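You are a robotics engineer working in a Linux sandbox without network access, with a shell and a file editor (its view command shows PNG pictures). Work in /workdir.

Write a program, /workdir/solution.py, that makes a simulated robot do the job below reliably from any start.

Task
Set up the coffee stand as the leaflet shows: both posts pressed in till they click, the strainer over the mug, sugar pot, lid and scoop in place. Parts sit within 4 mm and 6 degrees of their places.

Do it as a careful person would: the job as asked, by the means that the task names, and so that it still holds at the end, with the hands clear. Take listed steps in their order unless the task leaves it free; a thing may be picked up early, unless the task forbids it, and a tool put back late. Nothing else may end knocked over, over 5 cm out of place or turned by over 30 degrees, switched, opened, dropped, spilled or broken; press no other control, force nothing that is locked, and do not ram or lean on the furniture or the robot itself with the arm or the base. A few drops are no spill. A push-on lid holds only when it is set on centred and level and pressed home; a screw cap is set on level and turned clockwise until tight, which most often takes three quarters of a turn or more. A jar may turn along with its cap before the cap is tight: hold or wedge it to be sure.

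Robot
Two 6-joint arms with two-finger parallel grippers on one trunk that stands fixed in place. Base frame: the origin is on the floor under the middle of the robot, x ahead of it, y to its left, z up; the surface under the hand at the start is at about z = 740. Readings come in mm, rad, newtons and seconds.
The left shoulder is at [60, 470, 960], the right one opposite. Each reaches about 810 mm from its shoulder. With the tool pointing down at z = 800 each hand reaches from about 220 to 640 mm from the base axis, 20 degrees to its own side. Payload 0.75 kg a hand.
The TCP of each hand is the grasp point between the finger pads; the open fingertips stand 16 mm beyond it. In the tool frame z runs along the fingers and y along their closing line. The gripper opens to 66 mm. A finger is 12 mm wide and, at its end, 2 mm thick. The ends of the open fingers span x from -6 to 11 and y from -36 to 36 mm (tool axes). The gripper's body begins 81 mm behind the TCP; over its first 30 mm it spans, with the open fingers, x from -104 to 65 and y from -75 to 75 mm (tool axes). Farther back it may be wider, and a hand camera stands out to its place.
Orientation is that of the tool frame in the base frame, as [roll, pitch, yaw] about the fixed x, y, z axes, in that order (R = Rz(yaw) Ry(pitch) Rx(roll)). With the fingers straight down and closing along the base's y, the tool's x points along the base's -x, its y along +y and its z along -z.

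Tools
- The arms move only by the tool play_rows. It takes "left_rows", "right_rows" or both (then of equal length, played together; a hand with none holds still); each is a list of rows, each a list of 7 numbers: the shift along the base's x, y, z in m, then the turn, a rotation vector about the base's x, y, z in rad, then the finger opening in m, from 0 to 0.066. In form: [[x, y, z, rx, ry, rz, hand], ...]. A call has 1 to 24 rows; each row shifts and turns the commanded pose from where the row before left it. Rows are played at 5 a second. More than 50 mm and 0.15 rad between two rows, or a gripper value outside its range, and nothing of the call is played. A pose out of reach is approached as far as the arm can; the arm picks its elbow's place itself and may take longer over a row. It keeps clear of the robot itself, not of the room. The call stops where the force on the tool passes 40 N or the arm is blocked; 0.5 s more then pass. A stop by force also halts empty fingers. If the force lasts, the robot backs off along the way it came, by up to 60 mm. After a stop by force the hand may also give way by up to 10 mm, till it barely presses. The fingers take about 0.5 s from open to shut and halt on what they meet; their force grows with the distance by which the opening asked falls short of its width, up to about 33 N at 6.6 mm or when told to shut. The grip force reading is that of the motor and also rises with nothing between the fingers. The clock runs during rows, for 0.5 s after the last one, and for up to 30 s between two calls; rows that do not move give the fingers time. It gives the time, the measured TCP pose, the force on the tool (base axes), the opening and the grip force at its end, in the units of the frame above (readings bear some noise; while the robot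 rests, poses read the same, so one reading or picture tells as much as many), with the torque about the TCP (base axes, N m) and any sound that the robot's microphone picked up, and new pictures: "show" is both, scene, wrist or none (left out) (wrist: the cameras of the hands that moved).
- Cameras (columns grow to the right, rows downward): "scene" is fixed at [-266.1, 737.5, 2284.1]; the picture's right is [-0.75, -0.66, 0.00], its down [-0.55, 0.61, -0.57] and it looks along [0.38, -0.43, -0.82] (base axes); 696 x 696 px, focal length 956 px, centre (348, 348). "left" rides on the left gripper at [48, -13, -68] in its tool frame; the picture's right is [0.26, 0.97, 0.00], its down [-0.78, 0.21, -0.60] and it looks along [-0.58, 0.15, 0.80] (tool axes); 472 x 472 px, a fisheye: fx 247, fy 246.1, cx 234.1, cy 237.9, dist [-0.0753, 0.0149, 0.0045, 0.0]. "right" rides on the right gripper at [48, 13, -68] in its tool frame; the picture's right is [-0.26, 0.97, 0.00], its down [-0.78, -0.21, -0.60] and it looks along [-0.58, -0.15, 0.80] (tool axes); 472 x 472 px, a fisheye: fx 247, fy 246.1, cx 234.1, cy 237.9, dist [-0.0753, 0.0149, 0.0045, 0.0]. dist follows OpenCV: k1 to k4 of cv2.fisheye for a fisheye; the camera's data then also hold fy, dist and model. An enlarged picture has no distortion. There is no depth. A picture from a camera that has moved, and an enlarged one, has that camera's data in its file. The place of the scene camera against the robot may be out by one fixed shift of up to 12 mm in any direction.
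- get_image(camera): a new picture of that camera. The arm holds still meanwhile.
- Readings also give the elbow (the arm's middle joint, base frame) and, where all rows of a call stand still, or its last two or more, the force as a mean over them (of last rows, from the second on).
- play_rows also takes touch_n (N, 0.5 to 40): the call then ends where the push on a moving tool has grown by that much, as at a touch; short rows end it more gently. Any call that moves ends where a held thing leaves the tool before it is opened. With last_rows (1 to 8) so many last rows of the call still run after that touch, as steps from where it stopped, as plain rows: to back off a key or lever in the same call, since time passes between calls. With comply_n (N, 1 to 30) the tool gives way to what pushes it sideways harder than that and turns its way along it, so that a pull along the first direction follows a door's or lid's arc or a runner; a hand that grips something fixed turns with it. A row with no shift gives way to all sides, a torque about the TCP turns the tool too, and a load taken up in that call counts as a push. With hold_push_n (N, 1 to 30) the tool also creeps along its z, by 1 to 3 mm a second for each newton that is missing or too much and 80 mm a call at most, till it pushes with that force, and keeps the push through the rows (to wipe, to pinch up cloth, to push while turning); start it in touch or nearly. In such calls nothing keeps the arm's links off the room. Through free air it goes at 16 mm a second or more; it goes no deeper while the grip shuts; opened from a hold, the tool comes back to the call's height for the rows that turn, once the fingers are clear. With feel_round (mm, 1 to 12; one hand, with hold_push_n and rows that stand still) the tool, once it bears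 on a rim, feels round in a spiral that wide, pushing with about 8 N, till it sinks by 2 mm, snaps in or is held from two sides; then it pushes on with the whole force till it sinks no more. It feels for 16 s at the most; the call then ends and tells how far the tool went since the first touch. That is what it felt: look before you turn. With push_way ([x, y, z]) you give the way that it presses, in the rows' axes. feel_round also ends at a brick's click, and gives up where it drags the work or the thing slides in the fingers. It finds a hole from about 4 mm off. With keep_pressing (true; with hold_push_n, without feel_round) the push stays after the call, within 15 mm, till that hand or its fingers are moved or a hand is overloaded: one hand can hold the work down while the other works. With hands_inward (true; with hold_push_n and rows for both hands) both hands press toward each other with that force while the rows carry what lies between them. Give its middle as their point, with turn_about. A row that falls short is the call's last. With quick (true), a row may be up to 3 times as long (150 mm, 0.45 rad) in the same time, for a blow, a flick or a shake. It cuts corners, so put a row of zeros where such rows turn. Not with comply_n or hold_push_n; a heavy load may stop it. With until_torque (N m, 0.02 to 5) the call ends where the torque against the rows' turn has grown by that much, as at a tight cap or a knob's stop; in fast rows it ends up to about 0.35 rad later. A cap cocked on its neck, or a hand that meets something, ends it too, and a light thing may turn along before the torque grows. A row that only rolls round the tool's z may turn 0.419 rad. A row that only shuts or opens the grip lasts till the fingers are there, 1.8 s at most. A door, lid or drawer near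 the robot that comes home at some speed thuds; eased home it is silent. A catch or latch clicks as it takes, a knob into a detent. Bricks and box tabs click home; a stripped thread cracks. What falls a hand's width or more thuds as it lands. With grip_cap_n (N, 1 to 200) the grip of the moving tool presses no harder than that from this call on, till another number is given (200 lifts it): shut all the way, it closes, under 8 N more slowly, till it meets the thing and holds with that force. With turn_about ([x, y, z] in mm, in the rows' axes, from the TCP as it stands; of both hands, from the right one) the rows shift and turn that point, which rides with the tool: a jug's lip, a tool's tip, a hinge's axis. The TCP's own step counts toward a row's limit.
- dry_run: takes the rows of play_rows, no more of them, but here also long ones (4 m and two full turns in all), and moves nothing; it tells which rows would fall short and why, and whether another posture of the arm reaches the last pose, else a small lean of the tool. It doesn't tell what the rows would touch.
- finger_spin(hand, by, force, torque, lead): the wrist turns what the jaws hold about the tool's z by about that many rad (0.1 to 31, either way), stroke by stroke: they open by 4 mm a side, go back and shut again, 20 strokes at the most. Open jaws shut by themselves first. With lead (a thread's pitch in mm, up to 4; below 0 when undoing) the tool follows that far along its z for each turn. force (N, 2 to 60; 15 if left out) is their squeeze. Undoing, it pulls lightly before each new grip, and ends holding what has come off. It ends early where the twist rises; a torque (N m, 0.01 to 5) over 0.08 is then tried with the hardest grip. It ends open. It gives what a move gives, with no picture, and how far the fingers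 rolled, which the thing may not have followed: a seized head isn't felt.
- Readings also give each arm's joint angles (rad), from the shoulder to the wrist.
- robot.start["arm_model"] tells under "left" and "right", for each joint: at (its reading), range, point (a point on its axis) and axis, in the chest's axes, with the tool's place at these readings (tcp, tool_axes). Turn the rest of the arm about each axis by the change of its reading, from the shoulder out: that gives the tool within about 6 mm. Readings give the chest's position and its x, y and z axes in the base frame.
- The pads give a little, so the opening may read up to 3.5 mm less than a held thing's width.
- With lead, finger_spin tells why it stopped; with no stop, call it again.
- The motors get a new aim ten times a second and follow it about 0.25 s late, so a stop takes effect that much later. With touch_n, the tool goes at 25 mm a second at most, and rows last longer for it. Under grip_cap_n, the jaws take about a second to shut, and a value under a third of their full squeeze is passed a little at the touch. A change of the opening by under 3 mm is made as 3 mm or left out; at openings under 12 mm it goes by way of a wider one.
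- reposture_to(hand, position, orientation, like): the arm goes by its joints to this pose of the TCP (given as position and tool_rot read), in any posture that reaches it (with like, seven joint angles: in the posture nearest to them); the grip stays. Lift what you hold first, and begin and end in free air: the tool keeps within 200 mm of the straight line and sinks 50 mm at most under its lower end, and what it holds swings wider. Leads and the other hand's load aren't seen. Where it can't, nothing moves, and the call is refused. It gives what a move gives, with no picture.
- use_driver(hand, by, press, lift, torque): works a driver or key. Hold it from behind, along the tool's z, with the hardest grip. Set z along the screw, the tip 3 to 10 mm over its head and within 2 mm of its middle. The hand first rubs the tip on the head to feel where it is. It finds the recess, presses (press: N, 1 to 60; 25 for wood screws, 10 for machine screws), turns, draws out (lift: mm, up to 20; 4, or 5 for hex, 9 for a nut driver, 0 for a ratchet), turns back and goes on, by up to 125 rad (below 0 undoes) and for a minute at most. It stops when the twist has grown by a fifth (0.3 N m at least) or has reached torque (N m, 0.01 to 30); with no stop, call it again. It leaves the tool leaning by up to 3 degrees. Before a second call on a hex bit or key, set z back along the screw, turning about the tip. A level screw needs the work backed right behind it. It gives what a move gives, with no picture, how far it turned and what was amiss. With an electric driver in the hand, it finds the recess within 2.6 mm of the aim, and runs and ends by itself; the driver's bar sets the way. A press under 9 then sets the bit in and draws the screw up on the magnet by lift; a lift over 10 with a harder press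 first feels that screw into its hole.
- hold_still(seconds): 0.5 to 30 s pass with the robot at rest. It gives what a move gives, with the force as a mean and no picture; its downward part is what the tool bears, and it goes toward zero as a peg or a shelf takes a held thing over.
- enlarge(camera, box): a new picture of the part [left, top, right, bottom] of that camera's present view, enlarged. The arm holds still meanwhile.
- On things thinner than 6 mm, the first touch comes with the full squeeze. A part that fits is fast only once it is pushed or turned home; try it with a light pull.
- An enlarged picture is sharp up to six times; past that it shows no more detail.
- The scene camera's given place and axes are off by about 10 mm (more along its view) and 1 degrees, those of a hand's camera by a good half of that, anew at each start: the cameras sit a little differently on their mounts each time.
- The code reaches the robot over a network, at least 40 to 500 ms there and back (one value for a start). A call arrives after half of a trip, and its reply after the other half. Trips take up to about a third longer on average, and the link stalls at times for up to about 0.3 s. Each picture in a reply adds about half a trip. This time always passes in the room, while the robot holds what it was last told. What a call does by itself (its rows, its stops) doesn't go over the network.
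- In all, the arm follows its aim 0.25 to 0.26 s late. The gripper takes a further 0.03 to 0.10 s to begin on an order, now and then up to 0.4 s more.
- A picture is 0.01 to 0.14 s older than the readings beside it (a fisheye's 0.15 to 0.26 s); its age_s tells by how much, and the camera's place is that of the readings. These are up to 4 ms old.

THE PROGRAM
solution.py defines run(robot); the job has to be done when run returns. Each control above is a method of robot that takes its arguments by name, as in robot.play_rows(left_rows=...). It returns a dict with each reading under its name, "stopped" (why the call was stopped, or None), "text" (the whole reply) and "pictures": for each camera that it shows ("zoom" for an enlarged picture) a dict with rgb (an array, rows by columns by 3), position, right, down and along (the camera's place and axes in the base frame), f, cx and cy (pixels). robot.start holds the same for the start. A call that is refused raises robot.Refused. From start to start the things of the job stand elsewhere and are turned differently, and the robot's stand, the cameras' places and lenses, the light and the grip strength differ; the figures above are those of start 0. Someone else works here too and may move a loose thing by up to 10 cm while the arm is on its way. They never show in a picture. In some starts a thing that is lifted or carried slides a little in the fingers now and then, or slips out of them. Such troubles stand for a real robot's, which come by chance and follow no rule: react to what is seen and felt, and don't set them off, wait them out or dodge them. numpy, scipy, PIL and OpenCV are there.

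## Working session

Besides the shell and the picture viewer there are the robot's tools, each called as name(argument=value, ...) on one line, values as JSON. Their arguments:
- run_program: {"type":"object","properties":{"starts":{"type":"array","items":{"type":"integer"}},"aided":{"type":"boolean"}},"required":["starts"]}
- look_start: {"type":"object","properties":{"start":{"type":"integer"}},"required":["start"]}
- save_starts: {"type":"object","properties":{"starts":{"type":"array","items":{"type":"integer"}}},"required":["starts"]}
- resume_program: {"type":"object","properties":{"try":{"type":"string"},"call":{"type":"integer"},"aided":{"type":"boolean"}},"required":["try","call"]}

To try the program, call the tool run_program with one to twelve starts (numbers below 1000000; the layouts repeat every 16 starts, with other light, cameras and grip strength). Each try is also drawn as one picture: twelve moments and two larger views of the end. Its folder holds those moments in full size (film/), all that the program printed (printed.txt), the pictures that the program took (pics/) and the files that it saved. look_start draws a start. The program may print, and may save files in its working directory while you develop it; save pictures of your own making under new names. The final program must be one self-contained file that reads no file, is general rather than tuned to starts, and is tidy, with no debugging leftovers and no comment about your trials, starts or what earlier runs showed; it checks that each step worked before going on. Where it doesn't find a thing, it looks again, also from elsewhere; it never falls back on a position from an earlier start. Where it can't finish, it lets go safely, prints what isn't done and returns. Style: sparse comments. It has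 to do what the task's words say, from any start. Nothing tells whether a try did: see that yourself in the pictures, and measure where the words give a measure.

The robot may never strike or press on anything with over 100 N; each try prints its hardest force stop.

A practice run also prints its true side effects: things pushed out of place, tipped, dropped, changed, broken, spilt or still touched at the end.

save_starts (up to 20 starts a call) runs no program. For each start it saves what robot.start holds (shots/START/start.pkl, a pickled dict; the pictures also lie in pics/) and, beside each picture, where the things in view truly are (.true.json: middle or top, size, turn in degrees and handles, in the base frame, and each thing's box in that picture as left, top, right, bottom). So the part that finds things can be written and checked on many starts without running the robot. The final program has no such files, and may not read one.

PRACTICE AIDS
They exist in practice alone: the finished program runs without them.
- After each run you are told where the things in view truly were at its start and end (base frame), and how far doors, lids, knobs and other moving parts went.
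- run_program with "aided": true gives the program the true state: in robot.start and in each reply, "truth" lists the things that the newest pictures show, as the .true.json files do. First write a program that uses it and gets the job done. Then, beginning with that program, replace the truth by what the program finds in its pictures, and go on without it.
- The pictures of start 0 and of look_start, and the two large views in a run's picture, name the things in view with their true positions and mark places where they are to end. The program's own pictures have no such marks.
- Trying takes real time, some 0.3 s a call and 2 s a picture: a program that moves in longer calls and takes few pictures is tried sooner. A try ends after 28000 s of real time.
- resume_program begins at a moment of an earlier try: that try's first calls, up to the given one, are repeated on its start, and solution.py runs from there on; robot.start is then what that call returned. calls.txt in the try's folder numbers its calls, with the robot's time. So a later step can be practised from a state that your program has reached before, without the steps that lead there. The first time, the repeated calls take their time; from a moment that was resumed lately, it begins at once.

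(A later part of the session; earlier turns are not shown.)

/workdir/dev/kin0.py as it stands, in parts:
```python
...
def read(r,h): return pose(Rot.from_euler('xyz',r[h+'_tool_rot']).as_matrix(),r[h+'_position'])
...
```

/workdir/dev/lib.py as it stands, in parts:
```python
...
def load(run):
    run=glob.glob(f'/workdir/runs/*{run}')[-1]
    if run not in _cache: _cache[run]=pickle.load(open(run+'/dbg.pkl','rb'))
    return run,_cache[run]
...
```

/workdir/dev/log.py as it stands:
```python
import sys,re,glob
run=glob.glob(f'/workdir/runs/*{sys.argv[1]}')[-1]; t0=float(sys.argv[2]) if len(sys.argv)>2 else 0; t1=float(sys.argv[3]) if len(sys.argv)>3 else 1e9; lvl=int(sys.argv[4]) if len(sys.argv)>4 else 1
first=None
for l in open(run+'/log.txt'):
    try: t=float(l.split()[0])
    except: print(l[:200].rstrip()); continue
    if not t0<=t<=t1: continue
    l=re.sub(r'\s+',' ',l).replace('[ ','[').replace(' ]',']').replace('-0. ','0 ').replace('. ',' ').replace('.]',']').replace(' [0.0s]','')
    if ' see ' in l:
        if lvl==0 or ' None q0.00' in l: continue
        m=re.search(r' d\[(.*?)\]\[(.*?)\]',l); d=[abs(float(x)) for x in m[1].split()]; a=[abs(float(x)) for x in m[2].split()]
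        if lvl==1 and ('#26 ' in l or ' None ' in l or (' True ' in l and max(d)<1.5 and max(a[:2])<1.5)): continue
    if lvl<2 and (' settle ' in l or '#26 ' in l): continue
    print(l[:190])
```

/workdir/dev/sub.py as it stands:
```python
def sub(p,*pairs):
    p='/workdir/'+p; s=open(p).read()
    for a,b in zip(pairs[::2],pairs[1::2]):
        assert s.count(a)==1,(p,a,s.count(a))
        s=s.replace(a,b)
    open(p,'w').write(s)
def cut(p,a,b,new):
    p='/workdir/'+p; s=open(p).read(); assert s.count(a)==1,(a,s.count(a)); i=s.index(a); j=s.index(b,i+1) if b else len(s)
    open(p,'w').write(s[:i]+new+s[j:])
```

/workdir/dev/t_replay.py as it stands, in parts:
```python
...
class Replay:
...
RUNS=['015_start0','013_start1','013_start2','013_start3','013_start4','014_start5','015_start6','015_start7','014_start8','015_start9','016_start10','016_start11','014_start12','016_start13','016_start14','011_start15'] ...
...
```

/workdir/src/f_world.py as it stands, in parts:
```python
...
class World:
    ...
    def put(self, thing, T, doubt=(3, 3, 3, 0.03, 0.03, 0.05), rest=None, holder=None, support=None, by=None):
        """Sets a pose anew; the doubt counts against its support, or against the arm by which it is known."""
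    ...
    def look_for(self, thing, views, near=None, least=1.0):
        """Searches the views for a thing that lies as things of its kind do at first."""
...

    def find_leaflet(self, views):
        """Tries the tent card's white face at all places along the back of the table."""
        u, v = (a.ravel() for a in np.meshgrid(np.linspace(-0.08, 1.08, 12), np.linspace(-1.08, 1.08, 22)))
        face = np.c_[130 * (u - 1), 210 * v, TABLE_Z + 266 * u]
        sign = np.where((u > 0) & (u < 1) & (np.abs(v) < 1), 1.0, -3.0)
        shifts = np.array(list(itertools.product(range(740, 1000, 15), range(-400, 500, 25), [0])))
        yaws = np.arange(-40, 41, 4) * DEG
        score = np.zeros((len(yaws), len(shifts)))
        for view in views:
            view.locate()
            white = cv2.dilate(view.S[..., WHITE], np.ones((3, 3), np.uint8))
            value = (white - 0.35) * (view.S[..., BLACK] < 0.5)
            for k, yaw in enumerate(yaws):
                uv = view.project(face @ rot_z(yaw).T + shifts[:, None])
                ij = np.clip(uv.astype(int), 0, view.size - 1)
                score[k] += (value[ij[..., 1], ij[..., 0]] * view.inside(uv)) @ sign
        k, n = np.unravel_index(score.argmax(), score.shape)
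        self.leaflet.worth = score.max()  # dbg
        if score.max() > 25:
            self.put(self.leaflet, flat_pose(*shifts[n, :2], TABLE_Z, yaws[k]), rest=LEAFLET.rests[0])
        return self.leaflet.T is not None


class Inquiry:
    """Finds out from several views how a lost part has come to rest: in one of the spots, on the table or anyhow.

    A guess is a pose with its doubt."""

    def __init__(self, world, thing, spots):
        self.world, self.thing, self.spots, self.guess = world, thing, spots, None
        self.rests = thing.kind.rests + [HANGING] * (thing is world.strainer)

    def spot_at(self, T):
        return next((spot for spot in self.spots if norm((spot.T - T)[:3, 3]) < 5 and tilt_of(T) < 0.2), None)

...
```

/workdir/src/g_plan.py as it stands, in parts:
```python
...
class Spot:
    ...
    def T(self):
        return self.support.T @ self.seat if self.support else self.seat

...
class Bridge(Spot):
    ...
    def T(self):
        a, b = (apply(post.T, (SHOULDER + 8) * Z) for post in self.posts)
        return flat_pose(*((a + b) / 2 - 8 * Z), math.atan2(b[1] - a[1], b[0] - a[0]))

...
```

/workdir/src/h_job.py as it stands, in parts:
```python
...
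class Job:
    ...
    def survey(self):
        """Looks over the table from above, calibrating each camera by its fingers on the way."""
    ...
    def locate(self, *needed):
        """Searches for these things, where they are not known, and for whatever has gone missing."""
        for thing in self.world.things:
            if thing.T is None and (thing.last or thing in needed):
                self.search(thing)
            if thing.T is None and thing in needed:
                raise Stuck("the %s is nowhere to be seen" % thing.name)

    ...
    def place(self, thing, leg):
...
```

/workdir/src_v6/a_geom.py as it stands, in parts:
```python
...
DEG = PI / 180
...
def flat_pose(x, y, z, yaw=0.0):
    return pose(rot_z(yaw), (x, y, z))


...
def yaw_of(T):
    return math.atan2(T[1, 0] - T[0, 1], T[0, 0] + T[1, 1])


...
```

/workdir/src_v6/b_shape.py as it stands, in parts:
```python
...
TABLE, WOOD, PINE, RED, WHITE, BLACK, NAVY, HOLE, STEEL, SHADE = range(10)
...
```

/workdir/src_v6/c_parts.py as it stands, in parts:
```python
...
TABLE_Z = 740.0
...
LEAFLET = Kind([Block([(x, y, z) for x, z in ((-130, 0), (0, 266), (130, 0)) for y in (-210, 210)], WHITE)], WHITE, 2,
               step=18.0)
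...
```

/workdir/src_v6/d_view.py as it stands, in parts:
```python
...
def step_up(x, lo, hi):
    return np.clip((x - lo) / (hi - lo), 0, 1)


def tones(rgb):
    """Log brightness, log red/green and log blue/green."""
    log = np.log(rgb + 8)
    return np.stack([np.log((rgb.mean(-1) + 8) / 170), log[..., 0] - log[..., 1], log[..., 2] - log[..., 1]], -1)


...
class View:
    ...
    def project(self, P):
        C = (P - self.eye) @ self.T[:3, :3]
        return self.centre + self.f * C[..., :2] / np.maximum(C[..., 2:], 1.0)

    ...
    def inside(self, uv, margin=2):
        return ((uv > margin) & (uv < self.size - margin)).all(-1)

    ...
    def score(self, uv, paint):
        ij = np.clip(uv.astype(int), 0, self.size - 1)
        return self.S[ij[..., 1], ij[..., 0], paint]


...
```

View /tmp/a.png

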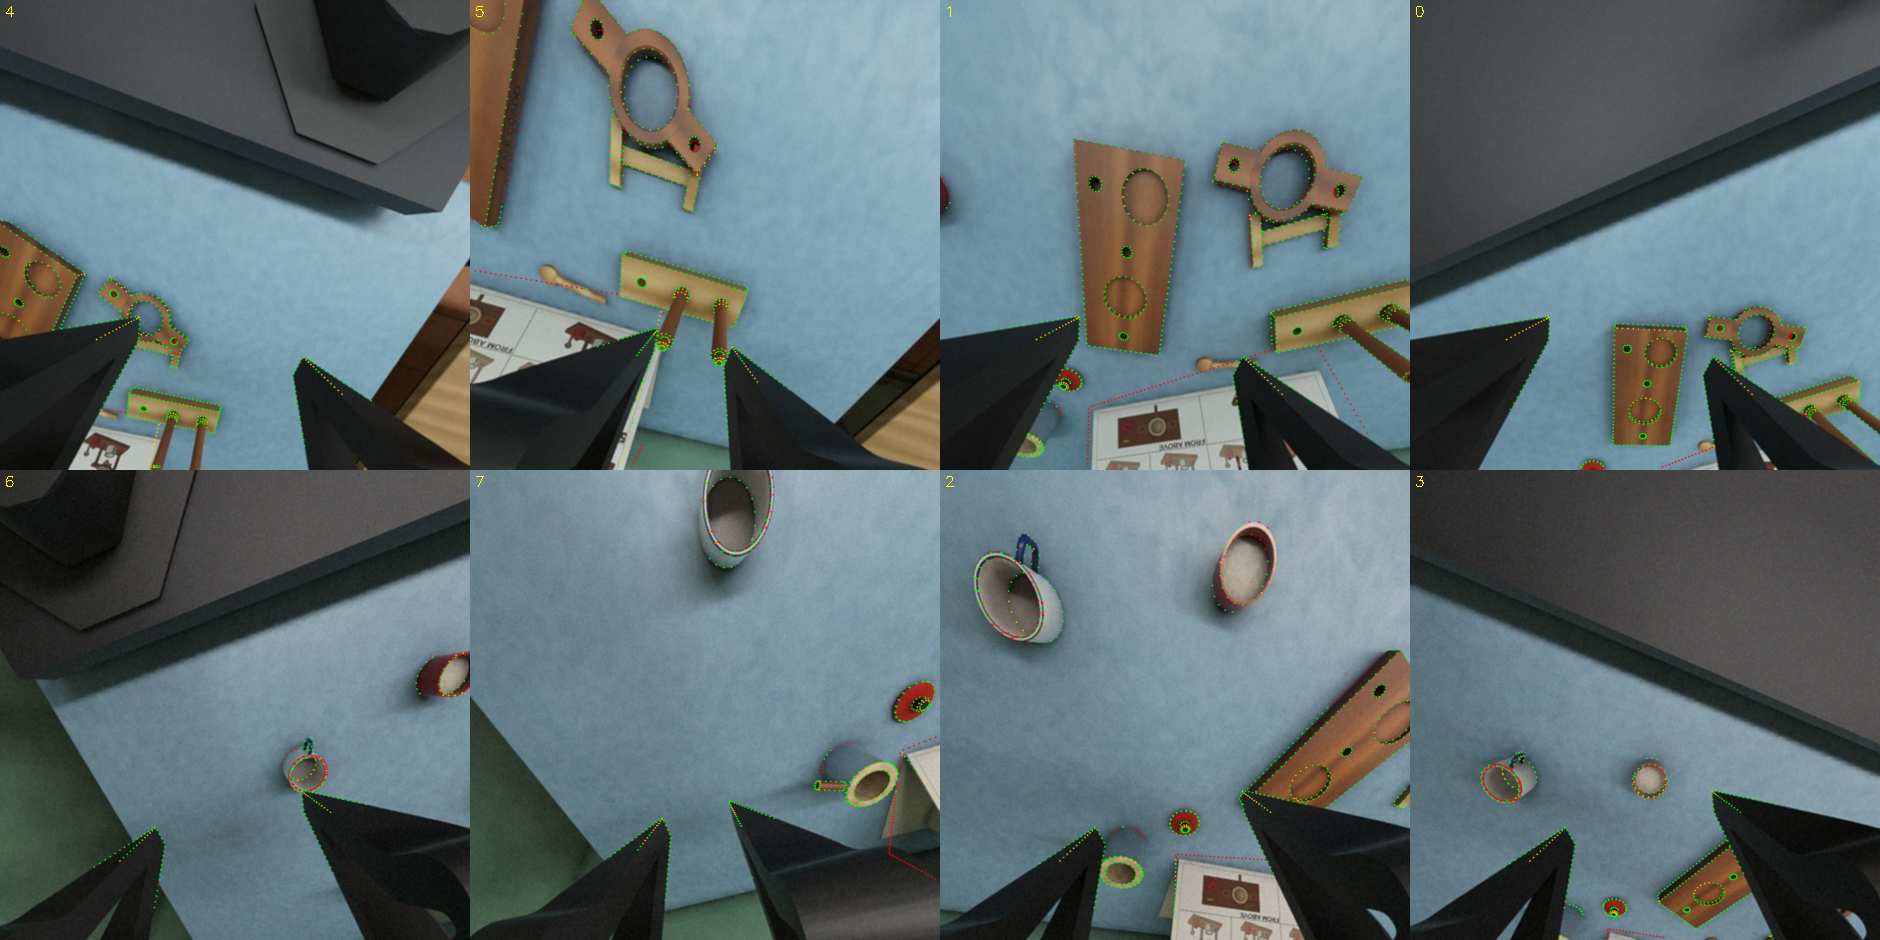

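```bash
cd /workdir && export OMP_NUM_THREADS=1 OPENBLAS_NUM_THREADS=1 && cat > dev/t_leaf.py <<'E'
import sys
_a=sys.argv; __name__='x'; exec(open('/workdir/dev/t_replay.py').read())
RUNS+=[x.split('/')[-1] for x in sorted(glob.glob('/workdir/runs/01[8]_*'))]
RUNS.sort(key=lambda r:int(r.split('start')[1])%16)
def views(run):
    f=f'/tmp/leaf_{run}.pkl'
    r=Replay(run); j=Job(r); w=j.world; keep=[]
    w.find_all=lambda views:keep.extend(views)
    if os.path.exists(f):
        w.sight_fingers=lambda v:0; j.survey(); c=pickle.load(open(f,'rb'))
        for a,x in zip(w.arms,c[0]): a.offsets,a.camera=x
        w.base.T,w.P=c[1:]
    else:
        j.survey(); w.look_for(w.base,keep); pickle.dump(([(a.offsets,a.camera) for a in w.arms],w.base.T,w.P),open(f,'wb'))
    return w,keep
for run in eval(_a[1]):
    w,V=views(run); t=time.time(); w.find_leaflet(V); T=w.leaflet.T
    print(int(run.split('start')[1])%16,run[4:],None if T is None else (T[:2,3].round().tolist(),round(yaw_of(T)/DEG)),round(w.leaflet.worth,1),f'{time.time()-t:.1f}s',flush=True)
E
(python3 dev/t_leaf.py "RUNS[::2]" > /tmp/w0 2>&1 & python3 dev/t_leaf.py "RUNS[1::2]" > /tmp/w1 2>&1; wait; sort -n /tmp/w0 /tmp/w1 | cut -c1-200 | sed 's/\.0//g' | awk '{if($1!=l)printf "\n"; l=$1; printf "%s | ",$0}')
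cat > /tmp/e.py <<'E'
exec(open('/workdir/dev/sub.py').read())
cut('src/f_world.py','    def find_leaflet(self, views):','class Inquiry:','''    def find_leaflet(self, views):
        """Tries the tent card at all places along the back of the table, for where blue gives way to its white face."""
        def contrast(place, gap):
            rim = [((-130, y, 0), (0.44, 0, 0.9), -X) for y in range(-195, 196, 26)]
            rim += [((130 * (u - 1), 210 * side, 266 * u), -side * Y, side * Y) for u in (0.05, 0.15, 0.3) for side in (1, -1)]
            edge, inward, outward = np.array(rim).transpose(1, 0, 2)
            P, turn = np.array([edge + gap * inward, edge + gap * outward]), place[:, 2, None, None]
            P = np.stack([place[:, 0, None, None] + P[..., 0] * np.cos(turn) - P[..., 1] * np.sin(turn),
                          place[:, 1, None, None] + P[..., 0] * np.sin(turn) + P[..., 1] * np.cos(turn),
                          TABLE_Z + P[..., 2] + 0 * turn], -1)
            total = 0
            for view, warmth in zip(views, warmths):
                uv = view.project(P)
                ij = np.clip(uv.astype(int), 0, view.size - 1)
                value = np.where(view.inside(uv), warmth[ij[..., 1], ij[..., 0]], np.nan)
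                total = total + np.nansum((value[:, 0] - value[:, 1]) * (view.score(uv[:, 0], WHITE) + 0.2), 1)
            return total

        warmths, best = [], np.array([870, 50, 0])
        for view in views:
            view.locate()
            L, a, b = np.moveaxis(tones(view.rgb), -1, 0)
            warmths.append(np.where(L > -0.9, step_up(a - b, -0.3, -0.05), np.nan))
        for counts, step, gap in (((8, 18, 8), (16, 25, 0.07), 20), ((5, 5, 5), (4, 6, 0.015), 7)):
            places = best + np.array(list(itertools.product(*(range(-n, n + 1) for n in counts)))) * step
            scores = contrast(places, gap)
            best = places[scores.argmax()]
        self.leaflet.worth = scores.max()  # dbg
        if scores.max() > 4:
            self.put(self.leaflet, flat_pose(*best[:2], TABLE_Z, best[2]), rest=LEAFLET.rests[0])
        return self.leaflet.T is not None


''')
E
python3 /tmp/e.py; echo; (python3 dev/t_leaf.py "RUNS[::2]" > /tmp/w0 2>&1 & python3 dev/t_leaf.py "RUNS[1::2]" > /tmp/w1 2>&1; wait; sort -n /tmp/w0 /tmp/w1 | cut -c1-200 | sed 's/\.0//g; s/start//' | awk '{if($1!=l)printf "\n"; l=$1; printf "%s | ",$0}')
```

```text
0 start0 ([860, 100], 4) 153.3 2.8s | 0 start32 ([860, 50], 4) 144.5 3.3s | 0 start48 ([860, 100], 4) 150 2.7s | 
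1 start1 ([830, 50], -8) 174.6 2.7s | 1 start33 ([830, 50], -8) 167.9 2.6s | 
2 start2 ([860, 0], -4) 189.7 2.6s | 2 start34 ([875, 0], -4) 195.9 2.8s | 
3 start3 ([875, 75], 0) 169.5 2.7s | 3 start35 ([875, 75], 0) 180.1 2.8s | 
4 start36 ([875, 25], -4) 154.1 2.5s | 4 start4 ([890, 25], 0) 147.3 2.6s | 
5 start37 ([830, 25], 0) 215 3.6s | 5 start5 ([830, 0], 0) 213.1 2.5s | 5 start53 ([845, 0], 0) 222.8 3.7s | 
6 start38 ([860, 25], 4) 164.6 2.8s | 6 start54 ([860, 50], 4) 153.2 2.5s | 6 start6 ([860, 50], 4) 158.7 2.8s | 
7 start39 ([785, 150], 8) 156.1 2.5s | 7 start55 ([785, 150], 8) 165.8 2.7s | 7 start7 ([830, 125], -4) 173 2.8s | 
8 start40 ([875, -75], -4) 184.3 2.7s | 8 start8 ([875, -75], -4) 188.8 2.8s | 
9 start41 ([860, 25], 0) 200 2.5s | 9 start57 ([860, 25], 0) 183.8 2.5s | 9 start9 ([860, 25], 0) 194.8 2.6s | 
10 start10 ([845, 200], 0) 172 2.5s | 10 start42 ([830, 175], 0) 153.8 2.6s | 10 start58 ([830, 175], -8) 153.5 2.5s | 
11 start11 ([845, 0], 8) 173.5 2.7s | 11 start43 ([845, 0], 8) 188.1 2.6s | 11 start59 ([830, 0], 4) 163.8 2.6s | 
12 start12 ([845, -175], 4) 166.4 2.6s | 
13 start13 ([845, 25], -4) 169.7 2.6s | 13 start61 ([845, 25], -4) 169.6 2.7s | 
14 start14 ([845, 50], 0) 154.6 2.9s | 
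15 start15 ([860, -50], 4) 191.2 2.6s | 
0 0 ([854, 88], 6) 61.8 1.4s | 0 32 ([854, 94], 5) 57.1 1.1s | 0 48 ([854, 93], 6) 59.9 0.5s | 
1 1 ([838, 44], -10) 64.2 0.5s | 1 33 ([834, 44], -10) 64.4 0.6s | 
2 2 ([866, -6], -1) 72 0.5s | 2 34 ([870, -6], -2) 71.6 0.5s | 
3 3 ([874, 75], 2) 62.1 0.6s | 3 35 ([874, 75], 1) 65.8 0.5s | 
4 36 ([866, 25], 1) 69.4 0.5s | 4 4 ([870, 31], 1) 64.6 0.7s | 
5 37 ([834, 0], 1) 71.8 0.5s | 5 5 ([834, 6], 2) 68 0.6s | 5 53 ([834, 6], 1) 73.7 0.6s | 
6 38 ([850, 38], 1) 63.7 0.5s | 6 54 ([850, 37], 2) 68.8 0.5s | 6 6 ([850, 37], 3) 67 0.5s | 
7 39 ([826, 132], -1) 55 0.6s | 7 55 ([822, 132], -1) 59.9 0.7s | 7 7 ([822, 138], -1) 58.7 0.5s | 
8 40 ([874, -62], -3) 71.2 0.6s | 8 8 ([878, -63], -2) 70.5 0.5s | 
9 41 ([862, 19], 1) 71.8 0.7s | 9 57 ([866, 19], 1) 69.8 0.6s | 9 9 ([866, 19], 1) 70.8 0.5s | 
10 10 ([846, 188], -1) 62.9 0.5s | 10 42 ([842, 181], -1) 56.3 0.5s | 10 58 ([842, 187], -1) 49.1 0.5s | 
11 11 ([838, -56], 3) 45.7 0.7s | 11 43 ([834, -13], 7) 64.2 0.5s | 11 59 ([830, -19], 3) 48.9 0.5s | 
12 12 ([854, -169], 2) 61.5 0.5s | 
13 13 ([838, 62], -2) 47.4 0.5s | 13 61 ([838, 44], -1) 46.2 0.5s | 
14 14 ([830, 44], 0) 52.3 0.6s | 
15 15 ([854, -38], 7) 68.6 0.6s | 
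```

```bash
cd /workdir && python3 dev/log.py 018_start54 345 400 1 | cut -c1-165 | head -14; echo ...; python3 dev/log.py 018_start54 690 826 1 | grep -v stair | cut -c1-165 | head -40
```

```text
 354.2 #163 see scoop* p163 False q0.85 c81 d[0 0 0][0 0 0] err[-1 -2.6 1] true[577.0, 198.0, 855.0] yaw-62/130 tilt2/0 
 360.8 #167 stair 5.6 [1.1 0] 
 362.7 #168 stair 3.9 [0.6 0.4] 
 365.6 #170 entry -5.8 [-1.4 0.8] [-5.6 5.4 2.9] 
 367.8 #171 down -2.6 [1.9 -2 1.7] 
 369.1 #173 seen [-2.6 0.3 -2.3 0.3 0.3 0.7] 
 371.7 #174 grip 26 -> 25.8 f[5 -5.2 -2.9] 
 374.8 #176 see scoop p176 True q0.88 c75 d[1.1 -0.5 1.6][0.8 -1.8 0.7] err[-0.1 -2.6 2] true[572.0, 197.0, 797.0] yaw-62/131 tilt0/2 
 374.8 #176 PLAN scoop left cost1.0 w30 gc0.3 lean37>35 to base[599.6 104.9 748.1] 
 378.7 #178 see block p178 True q0.95 c60 d[0.1 -1.5 0.3][-0.2 0 -0.3] err[1.7 -0.7 -0.1] true[579.0, 256.0, 751.0] yaw-95/84 tilt0/0 
 378.7 #179 see scoop p179 False q0.37 c52 d[0 0 0][0 0 0] err[-0.2 -2.7 2.2] true[572.0, 197.0, 797.0] yaw-62/131 tilt0/2 
 378.7 #179 SETBACK the scoop is not where it was 
 384.8 #181 see mug p181 False q0.47 c65 d[0 0 0][0 0 0] err[1.4 -1.2 -0.2] true[515.0, 7.0, 786.0] yaw29/29 tilt0/0 
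 384.8 #181 INQ0 scoop wide p181 0.45[0.45][581 189 768]t96 0.43[0.43][583 224 770]t96 true [([572.0, 197.0, 797.0], 0)] [1s] 
...
 699.0 #326 see yoke* p326 True q0.97 c130 d[0 -0.3 -6][0.3 1.6 2.5] err[-1.4 -1.7 -2] true[512.0, 14.0, 956.0] yaw-148/-148 tilt2/1 
 710.7 #333 entry -1.8 [0.8 -0.7] [-5 5.6 1.6] 
 720.9 #339 entry -1.9 [0.4 -0.7] [-6 8.9 0.1] 
 731.4 #345 entry -2.1 [-0.9 1] [0.7 -1 2.3] 
 743.7 #352 entry -0.4 [1.8 -3.1] [-6.7 8.9 0.8] 
 755.9 #359 entry -0.4 [2.2 0.3] [-4.1 6.2 1.5] 
 769.2 #367 entry -1.4 [0 -1.4] [-3.1 3.8 0.8] 
 783.1 #375 entry -1.0 [-1.2 4.4] [-6.1 8.6 0.3] 
 787.3 #378 see yoke* p378 True q0.98 c120 d[0.5 -0.4 1.1][-2.3 -2.3 0.2] err[-0.8 -2.4 -0.8] true[514.0, 14.0, 926.0] yaw-150/-150 tilt3/4 
 795.4 #382 entry -0.2 [1.3 -3.9] [-4.3 5.1 1.5] 
 800.1 #384 SETBACK the yoke does not go in 
 800.1 #384 PLAN yoke left cost3.5 w11.5 gc0.0 lean36>34 to base[511.4 14.9 893.9] [0.1s] 
 815.5 #394 entry -2.6 [-0.5 -0] [-4.8 5.7 0.5] 
 818.0 #395 down 1.1 [6.6 -9.2 -0.4] 
 819.3 #397 seen [-0.8 0.5 1 0.2 0.1 0] 
 821.8 #398 grip 27.5 -> 27.4 f[-1.8 2.4 -1.8] 
 825.1 #400 ===== yoke 
 825.1 #400 PLAN strainer right cost1.9 w11.9 gc0.8 lean31>31 to yoke[510.8 15.3 906] [0.5s] 
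```

```bash
cd /workdir && ls && wc -l src/*.py && cat dev/mk.sh && cat dev/plans.sh && cat dev/dbg.py
```

```text
dev
dev_old
pics
runs
shots
solution.py
src
src_old
src_v2
src_v3
src_v4
src_v5
src_v6
start0
   100 src/a_geom.py
   179 src/b_shape.py
   111 src/c_parts.py
   222 src/d_view.py
   265 src/e_arm.py
   571 src/f_world.py
   443 src/g_plan.py
   569 src/h_job.py
  2460 total
cd /workdir; cat src/*.py dev/dbg.py $* > solution.py; python3 -c "import ast;ast.parse(open('solution.py').read())"
cd /workdir; export OMP_NUM_THREADS=1 OPENBLAS_NUM_THREADS=1
python3 dev/t_plan.py "list($1)[::2]" > /tmp/p0 2>&1 & python3 dev/t_plan.py "list($1)[1::2]" > /tmp/p1 2>&1; wait; sort -n /tmp/p0 /tmp/p1 > /tmp/plans


# ======== debugging wrapper
import pickle, time as _time, traceback
np.set_printoptions(suppress=True, linewidth=250, precision=1)
_S = dict(clock=0.0, calls=0, snaps=[], truth={}, pic=None, replies=[])
_NAMES={'stand base':'base','coffee scoop':'scoop','enamel mug':'mug','sugar pot':'pot','sugar pot lid':'lid','ring yoke':'yoke','flannel strainer':'strainer','turned post':'post','strainer beaker':'beaker','yoke rest':'rest','peg block':'block'}
def note(*a):
    line = ' '.join((f'{x:.1f}' if isinstance(x, float) else str(x)).replace('\n', ' | ') for x in a)
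    with open('log.txt', 'a') as f: f.write(f"{_S['clock']:6.1f} #{_S['calls']} {line}\n")
    if line.startswith('====='): print(f"{_S['clock']:.0f}", line[6:], end='; ')
class _Robot:
    def __init__(s, r): s._r = r; s.start = r.start; s.Refused = r.Refused
    def __getattr__(s, n):
        f = getattr(s._r, n)
        def g(**k):
            try: rep = f(**k)
            except Exception as e:
                note('REFUSED', n, e); raise
            if _S['calls'] > globals().get('MAXCALLS', 1100): raise RuntimeError('too many calls')
            _S['calls'] += 1; _S['clock'] = rep.get('clock', _S['clock'])
            if rep.get('truth'): _S['truth'] = rep['truth']
            if rep.get('stopped'): note('STOP', n, rep['stopped'])
            for l in rep['text'].split('\n'):
                if any(x in l for x in ('sound', 'heard', 'thud', 'click', 'reach')): note('TEXT', l[:200])
            _S['replies'].append((n, k, {a: b for a, b in rep.items() if a != 'pictures'}, {c: {a: b for a, b in p.items() if a != 'rgb'} for c, p in (rep.get('pictures') or {}).items()}))
            return rep
        return g
_view_init = View.__init__
def _vi(s, p, a):
    _view_init(s, p, a); s.call = _S['calls']; s.truth = _S['truth']
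View.__init__ = _vi
def _state(w):
    return dict(P=w.P.astype(np.float32), arms=[(a.offsets.copy(), a.camera.copy(), a.white, a.q.copy(), a.opening, a.grip) for a in w.arms],
                things={t.name: (t.T, t.rest, t.holder and t.holder.side, t.support and t.support.name, t.seat, t.depth) for t in w.things})
def _err(view, t):
    c = [x for x in view.truth if _NAMES.get(x['name']) == t.name.split('_')[0]]
    if not c or t.T is None: return ''
    m = apply(t.pose, {'mug': (0, -10, 28), 'strainer': (0, -24, -24)}.get(t.name, t.kind.mid)); x = min(c, key=lambda x: norm(m - x['centre']))
    return f"err{m - x['centre']} true{x['centre']} yaw{x['yaw']:.0f}/{yaw_of(t.pose) / DEG:.0f} tilt{x['tilt']}/{tilt_of(t.pose) / DEG:.0f}"
_sight = World.sight
def _si(w, view, t, *a, **k):
    st = _state(w); A = inv(view.arm.tool_at(view.q)) @ t.T if not t.holder else t.T
    r = _sight(w, view, t, *a, **k)
    B = inv(view.arm.tool_at(view.q)) @ t.T if not t.holder else t.T; d = between(A, B); R = view.tool[:3, :3]
    _S['snaps'].append((view.call, t.name, view.arm.side, view.q, view.opening, view.f, view.centre, st, t.fit.T, r))
    note(f"   see {t.name}{'*' * bool(t.holder)} p{view.call} {r} q{t.fit.quality:.2f} c{t.fit.cover:.0f} d{R @ d[:3]}{R @ d[3:] / DEG}", _err(view, t))
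    return r
World.sight = _si
_consider = Inquiry.consider
def _co(q, views, close):
    t0 = _time.process_time(); t = q.thing
    _S.setdefault('inq', []).append(dict(name=t.name, state=_state(q.world), close=close, guess=q.guess, last=t.last and t.last.T, truth=views[0].truth,
        spots=[(s.T, s.support.name, s.depth) for s in q.spots], views=[(v.call, v.arm.side, v.q, v.opening, v.f, v.centre) for v in views]))
    r = _consider(q, views, close)
    tr = [(x['centre'], x['tilt']) for x in views[0].truth if _NAMES.get(x['name']) == t.name.split('_')[0]]
    note(f"  INQ{len(_S['inq']) - 1} {t.name} {'close' if close else 'wide'} p{views[0].call}", *[f"{m:.2f}{np.round(v, 2).tolist()}{apply(g[0], t.kind.mid).round()}t{tilt_of(g[0]) / DEG:.0f}" for m, v, g in q.results[:2]], 'true', tr, f'[{_time.process_time() - t0:.0f}s]')
    return r
Inquiry.consider = _co
def _wrap(cls, name, fmt):
    f = getattr(cls, name)
    def g(*a, **k):
        t = _time.process_time(); r = f(*a, **k); note(fmt(r, *a, **k), f'[{_time.process_time() - t:.1f}s]'); return r
    setattr(cls, name, g)
_wrap(World, 'find', lambda r, w, t, *a, **k: f"  find {t.name} {r}")
_wrap(Job, 'plan', lambda r, j, t, *a, **k: f"PLAN {t.name} " + ('none' if not r else f"{r.arm.side} cost{r.cost:.1f} w{r.grip.width} gc{r.grip.cost:.1f} lean{math.acos(-r.pick[2, 2]) / DEG:.0f}>{math.acos(-r.drop[2, 2]) / DEG:.0f} to {r.spot.support and r.spot.support.name}{r.spot.T[:3, 3]}"))
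for _n in ('make_room', 'rake', 'open_route'): _wrap(Job, _n, lambda r, j, t, _n=_n: f'REMEDY {_n} {t.name} {r}')
_wrap(Arm, 'settle', lambda r, a, T, p=(0, 0, 0), *x, **k: f"  settle {apply(T, p) - apply(a.tool, p)}{between(a.tool, T)[3:] / DEG} f{a.force}")
_wrap(Arm, 'set_grip', lambda r, a, o, *x, **k: f"  grip {o} -> {a.opening:.1f} f{a.force}")
_run = run
def run(robot):
    _S['start'] = {a: ({c: {x: y for x, y in p.items() if x != 'rgb'} for c, p in b.items()} if a == 'pictures' else b) for a, b in robot.start.items()}
    try: _run(_Robot(robot))
    except Exception: note(traceback.format_exc()); print(traceback.format_exc()[-600:])
    finally: pickle.dump(_S, open('dbg.pkl', 'wb'))
```

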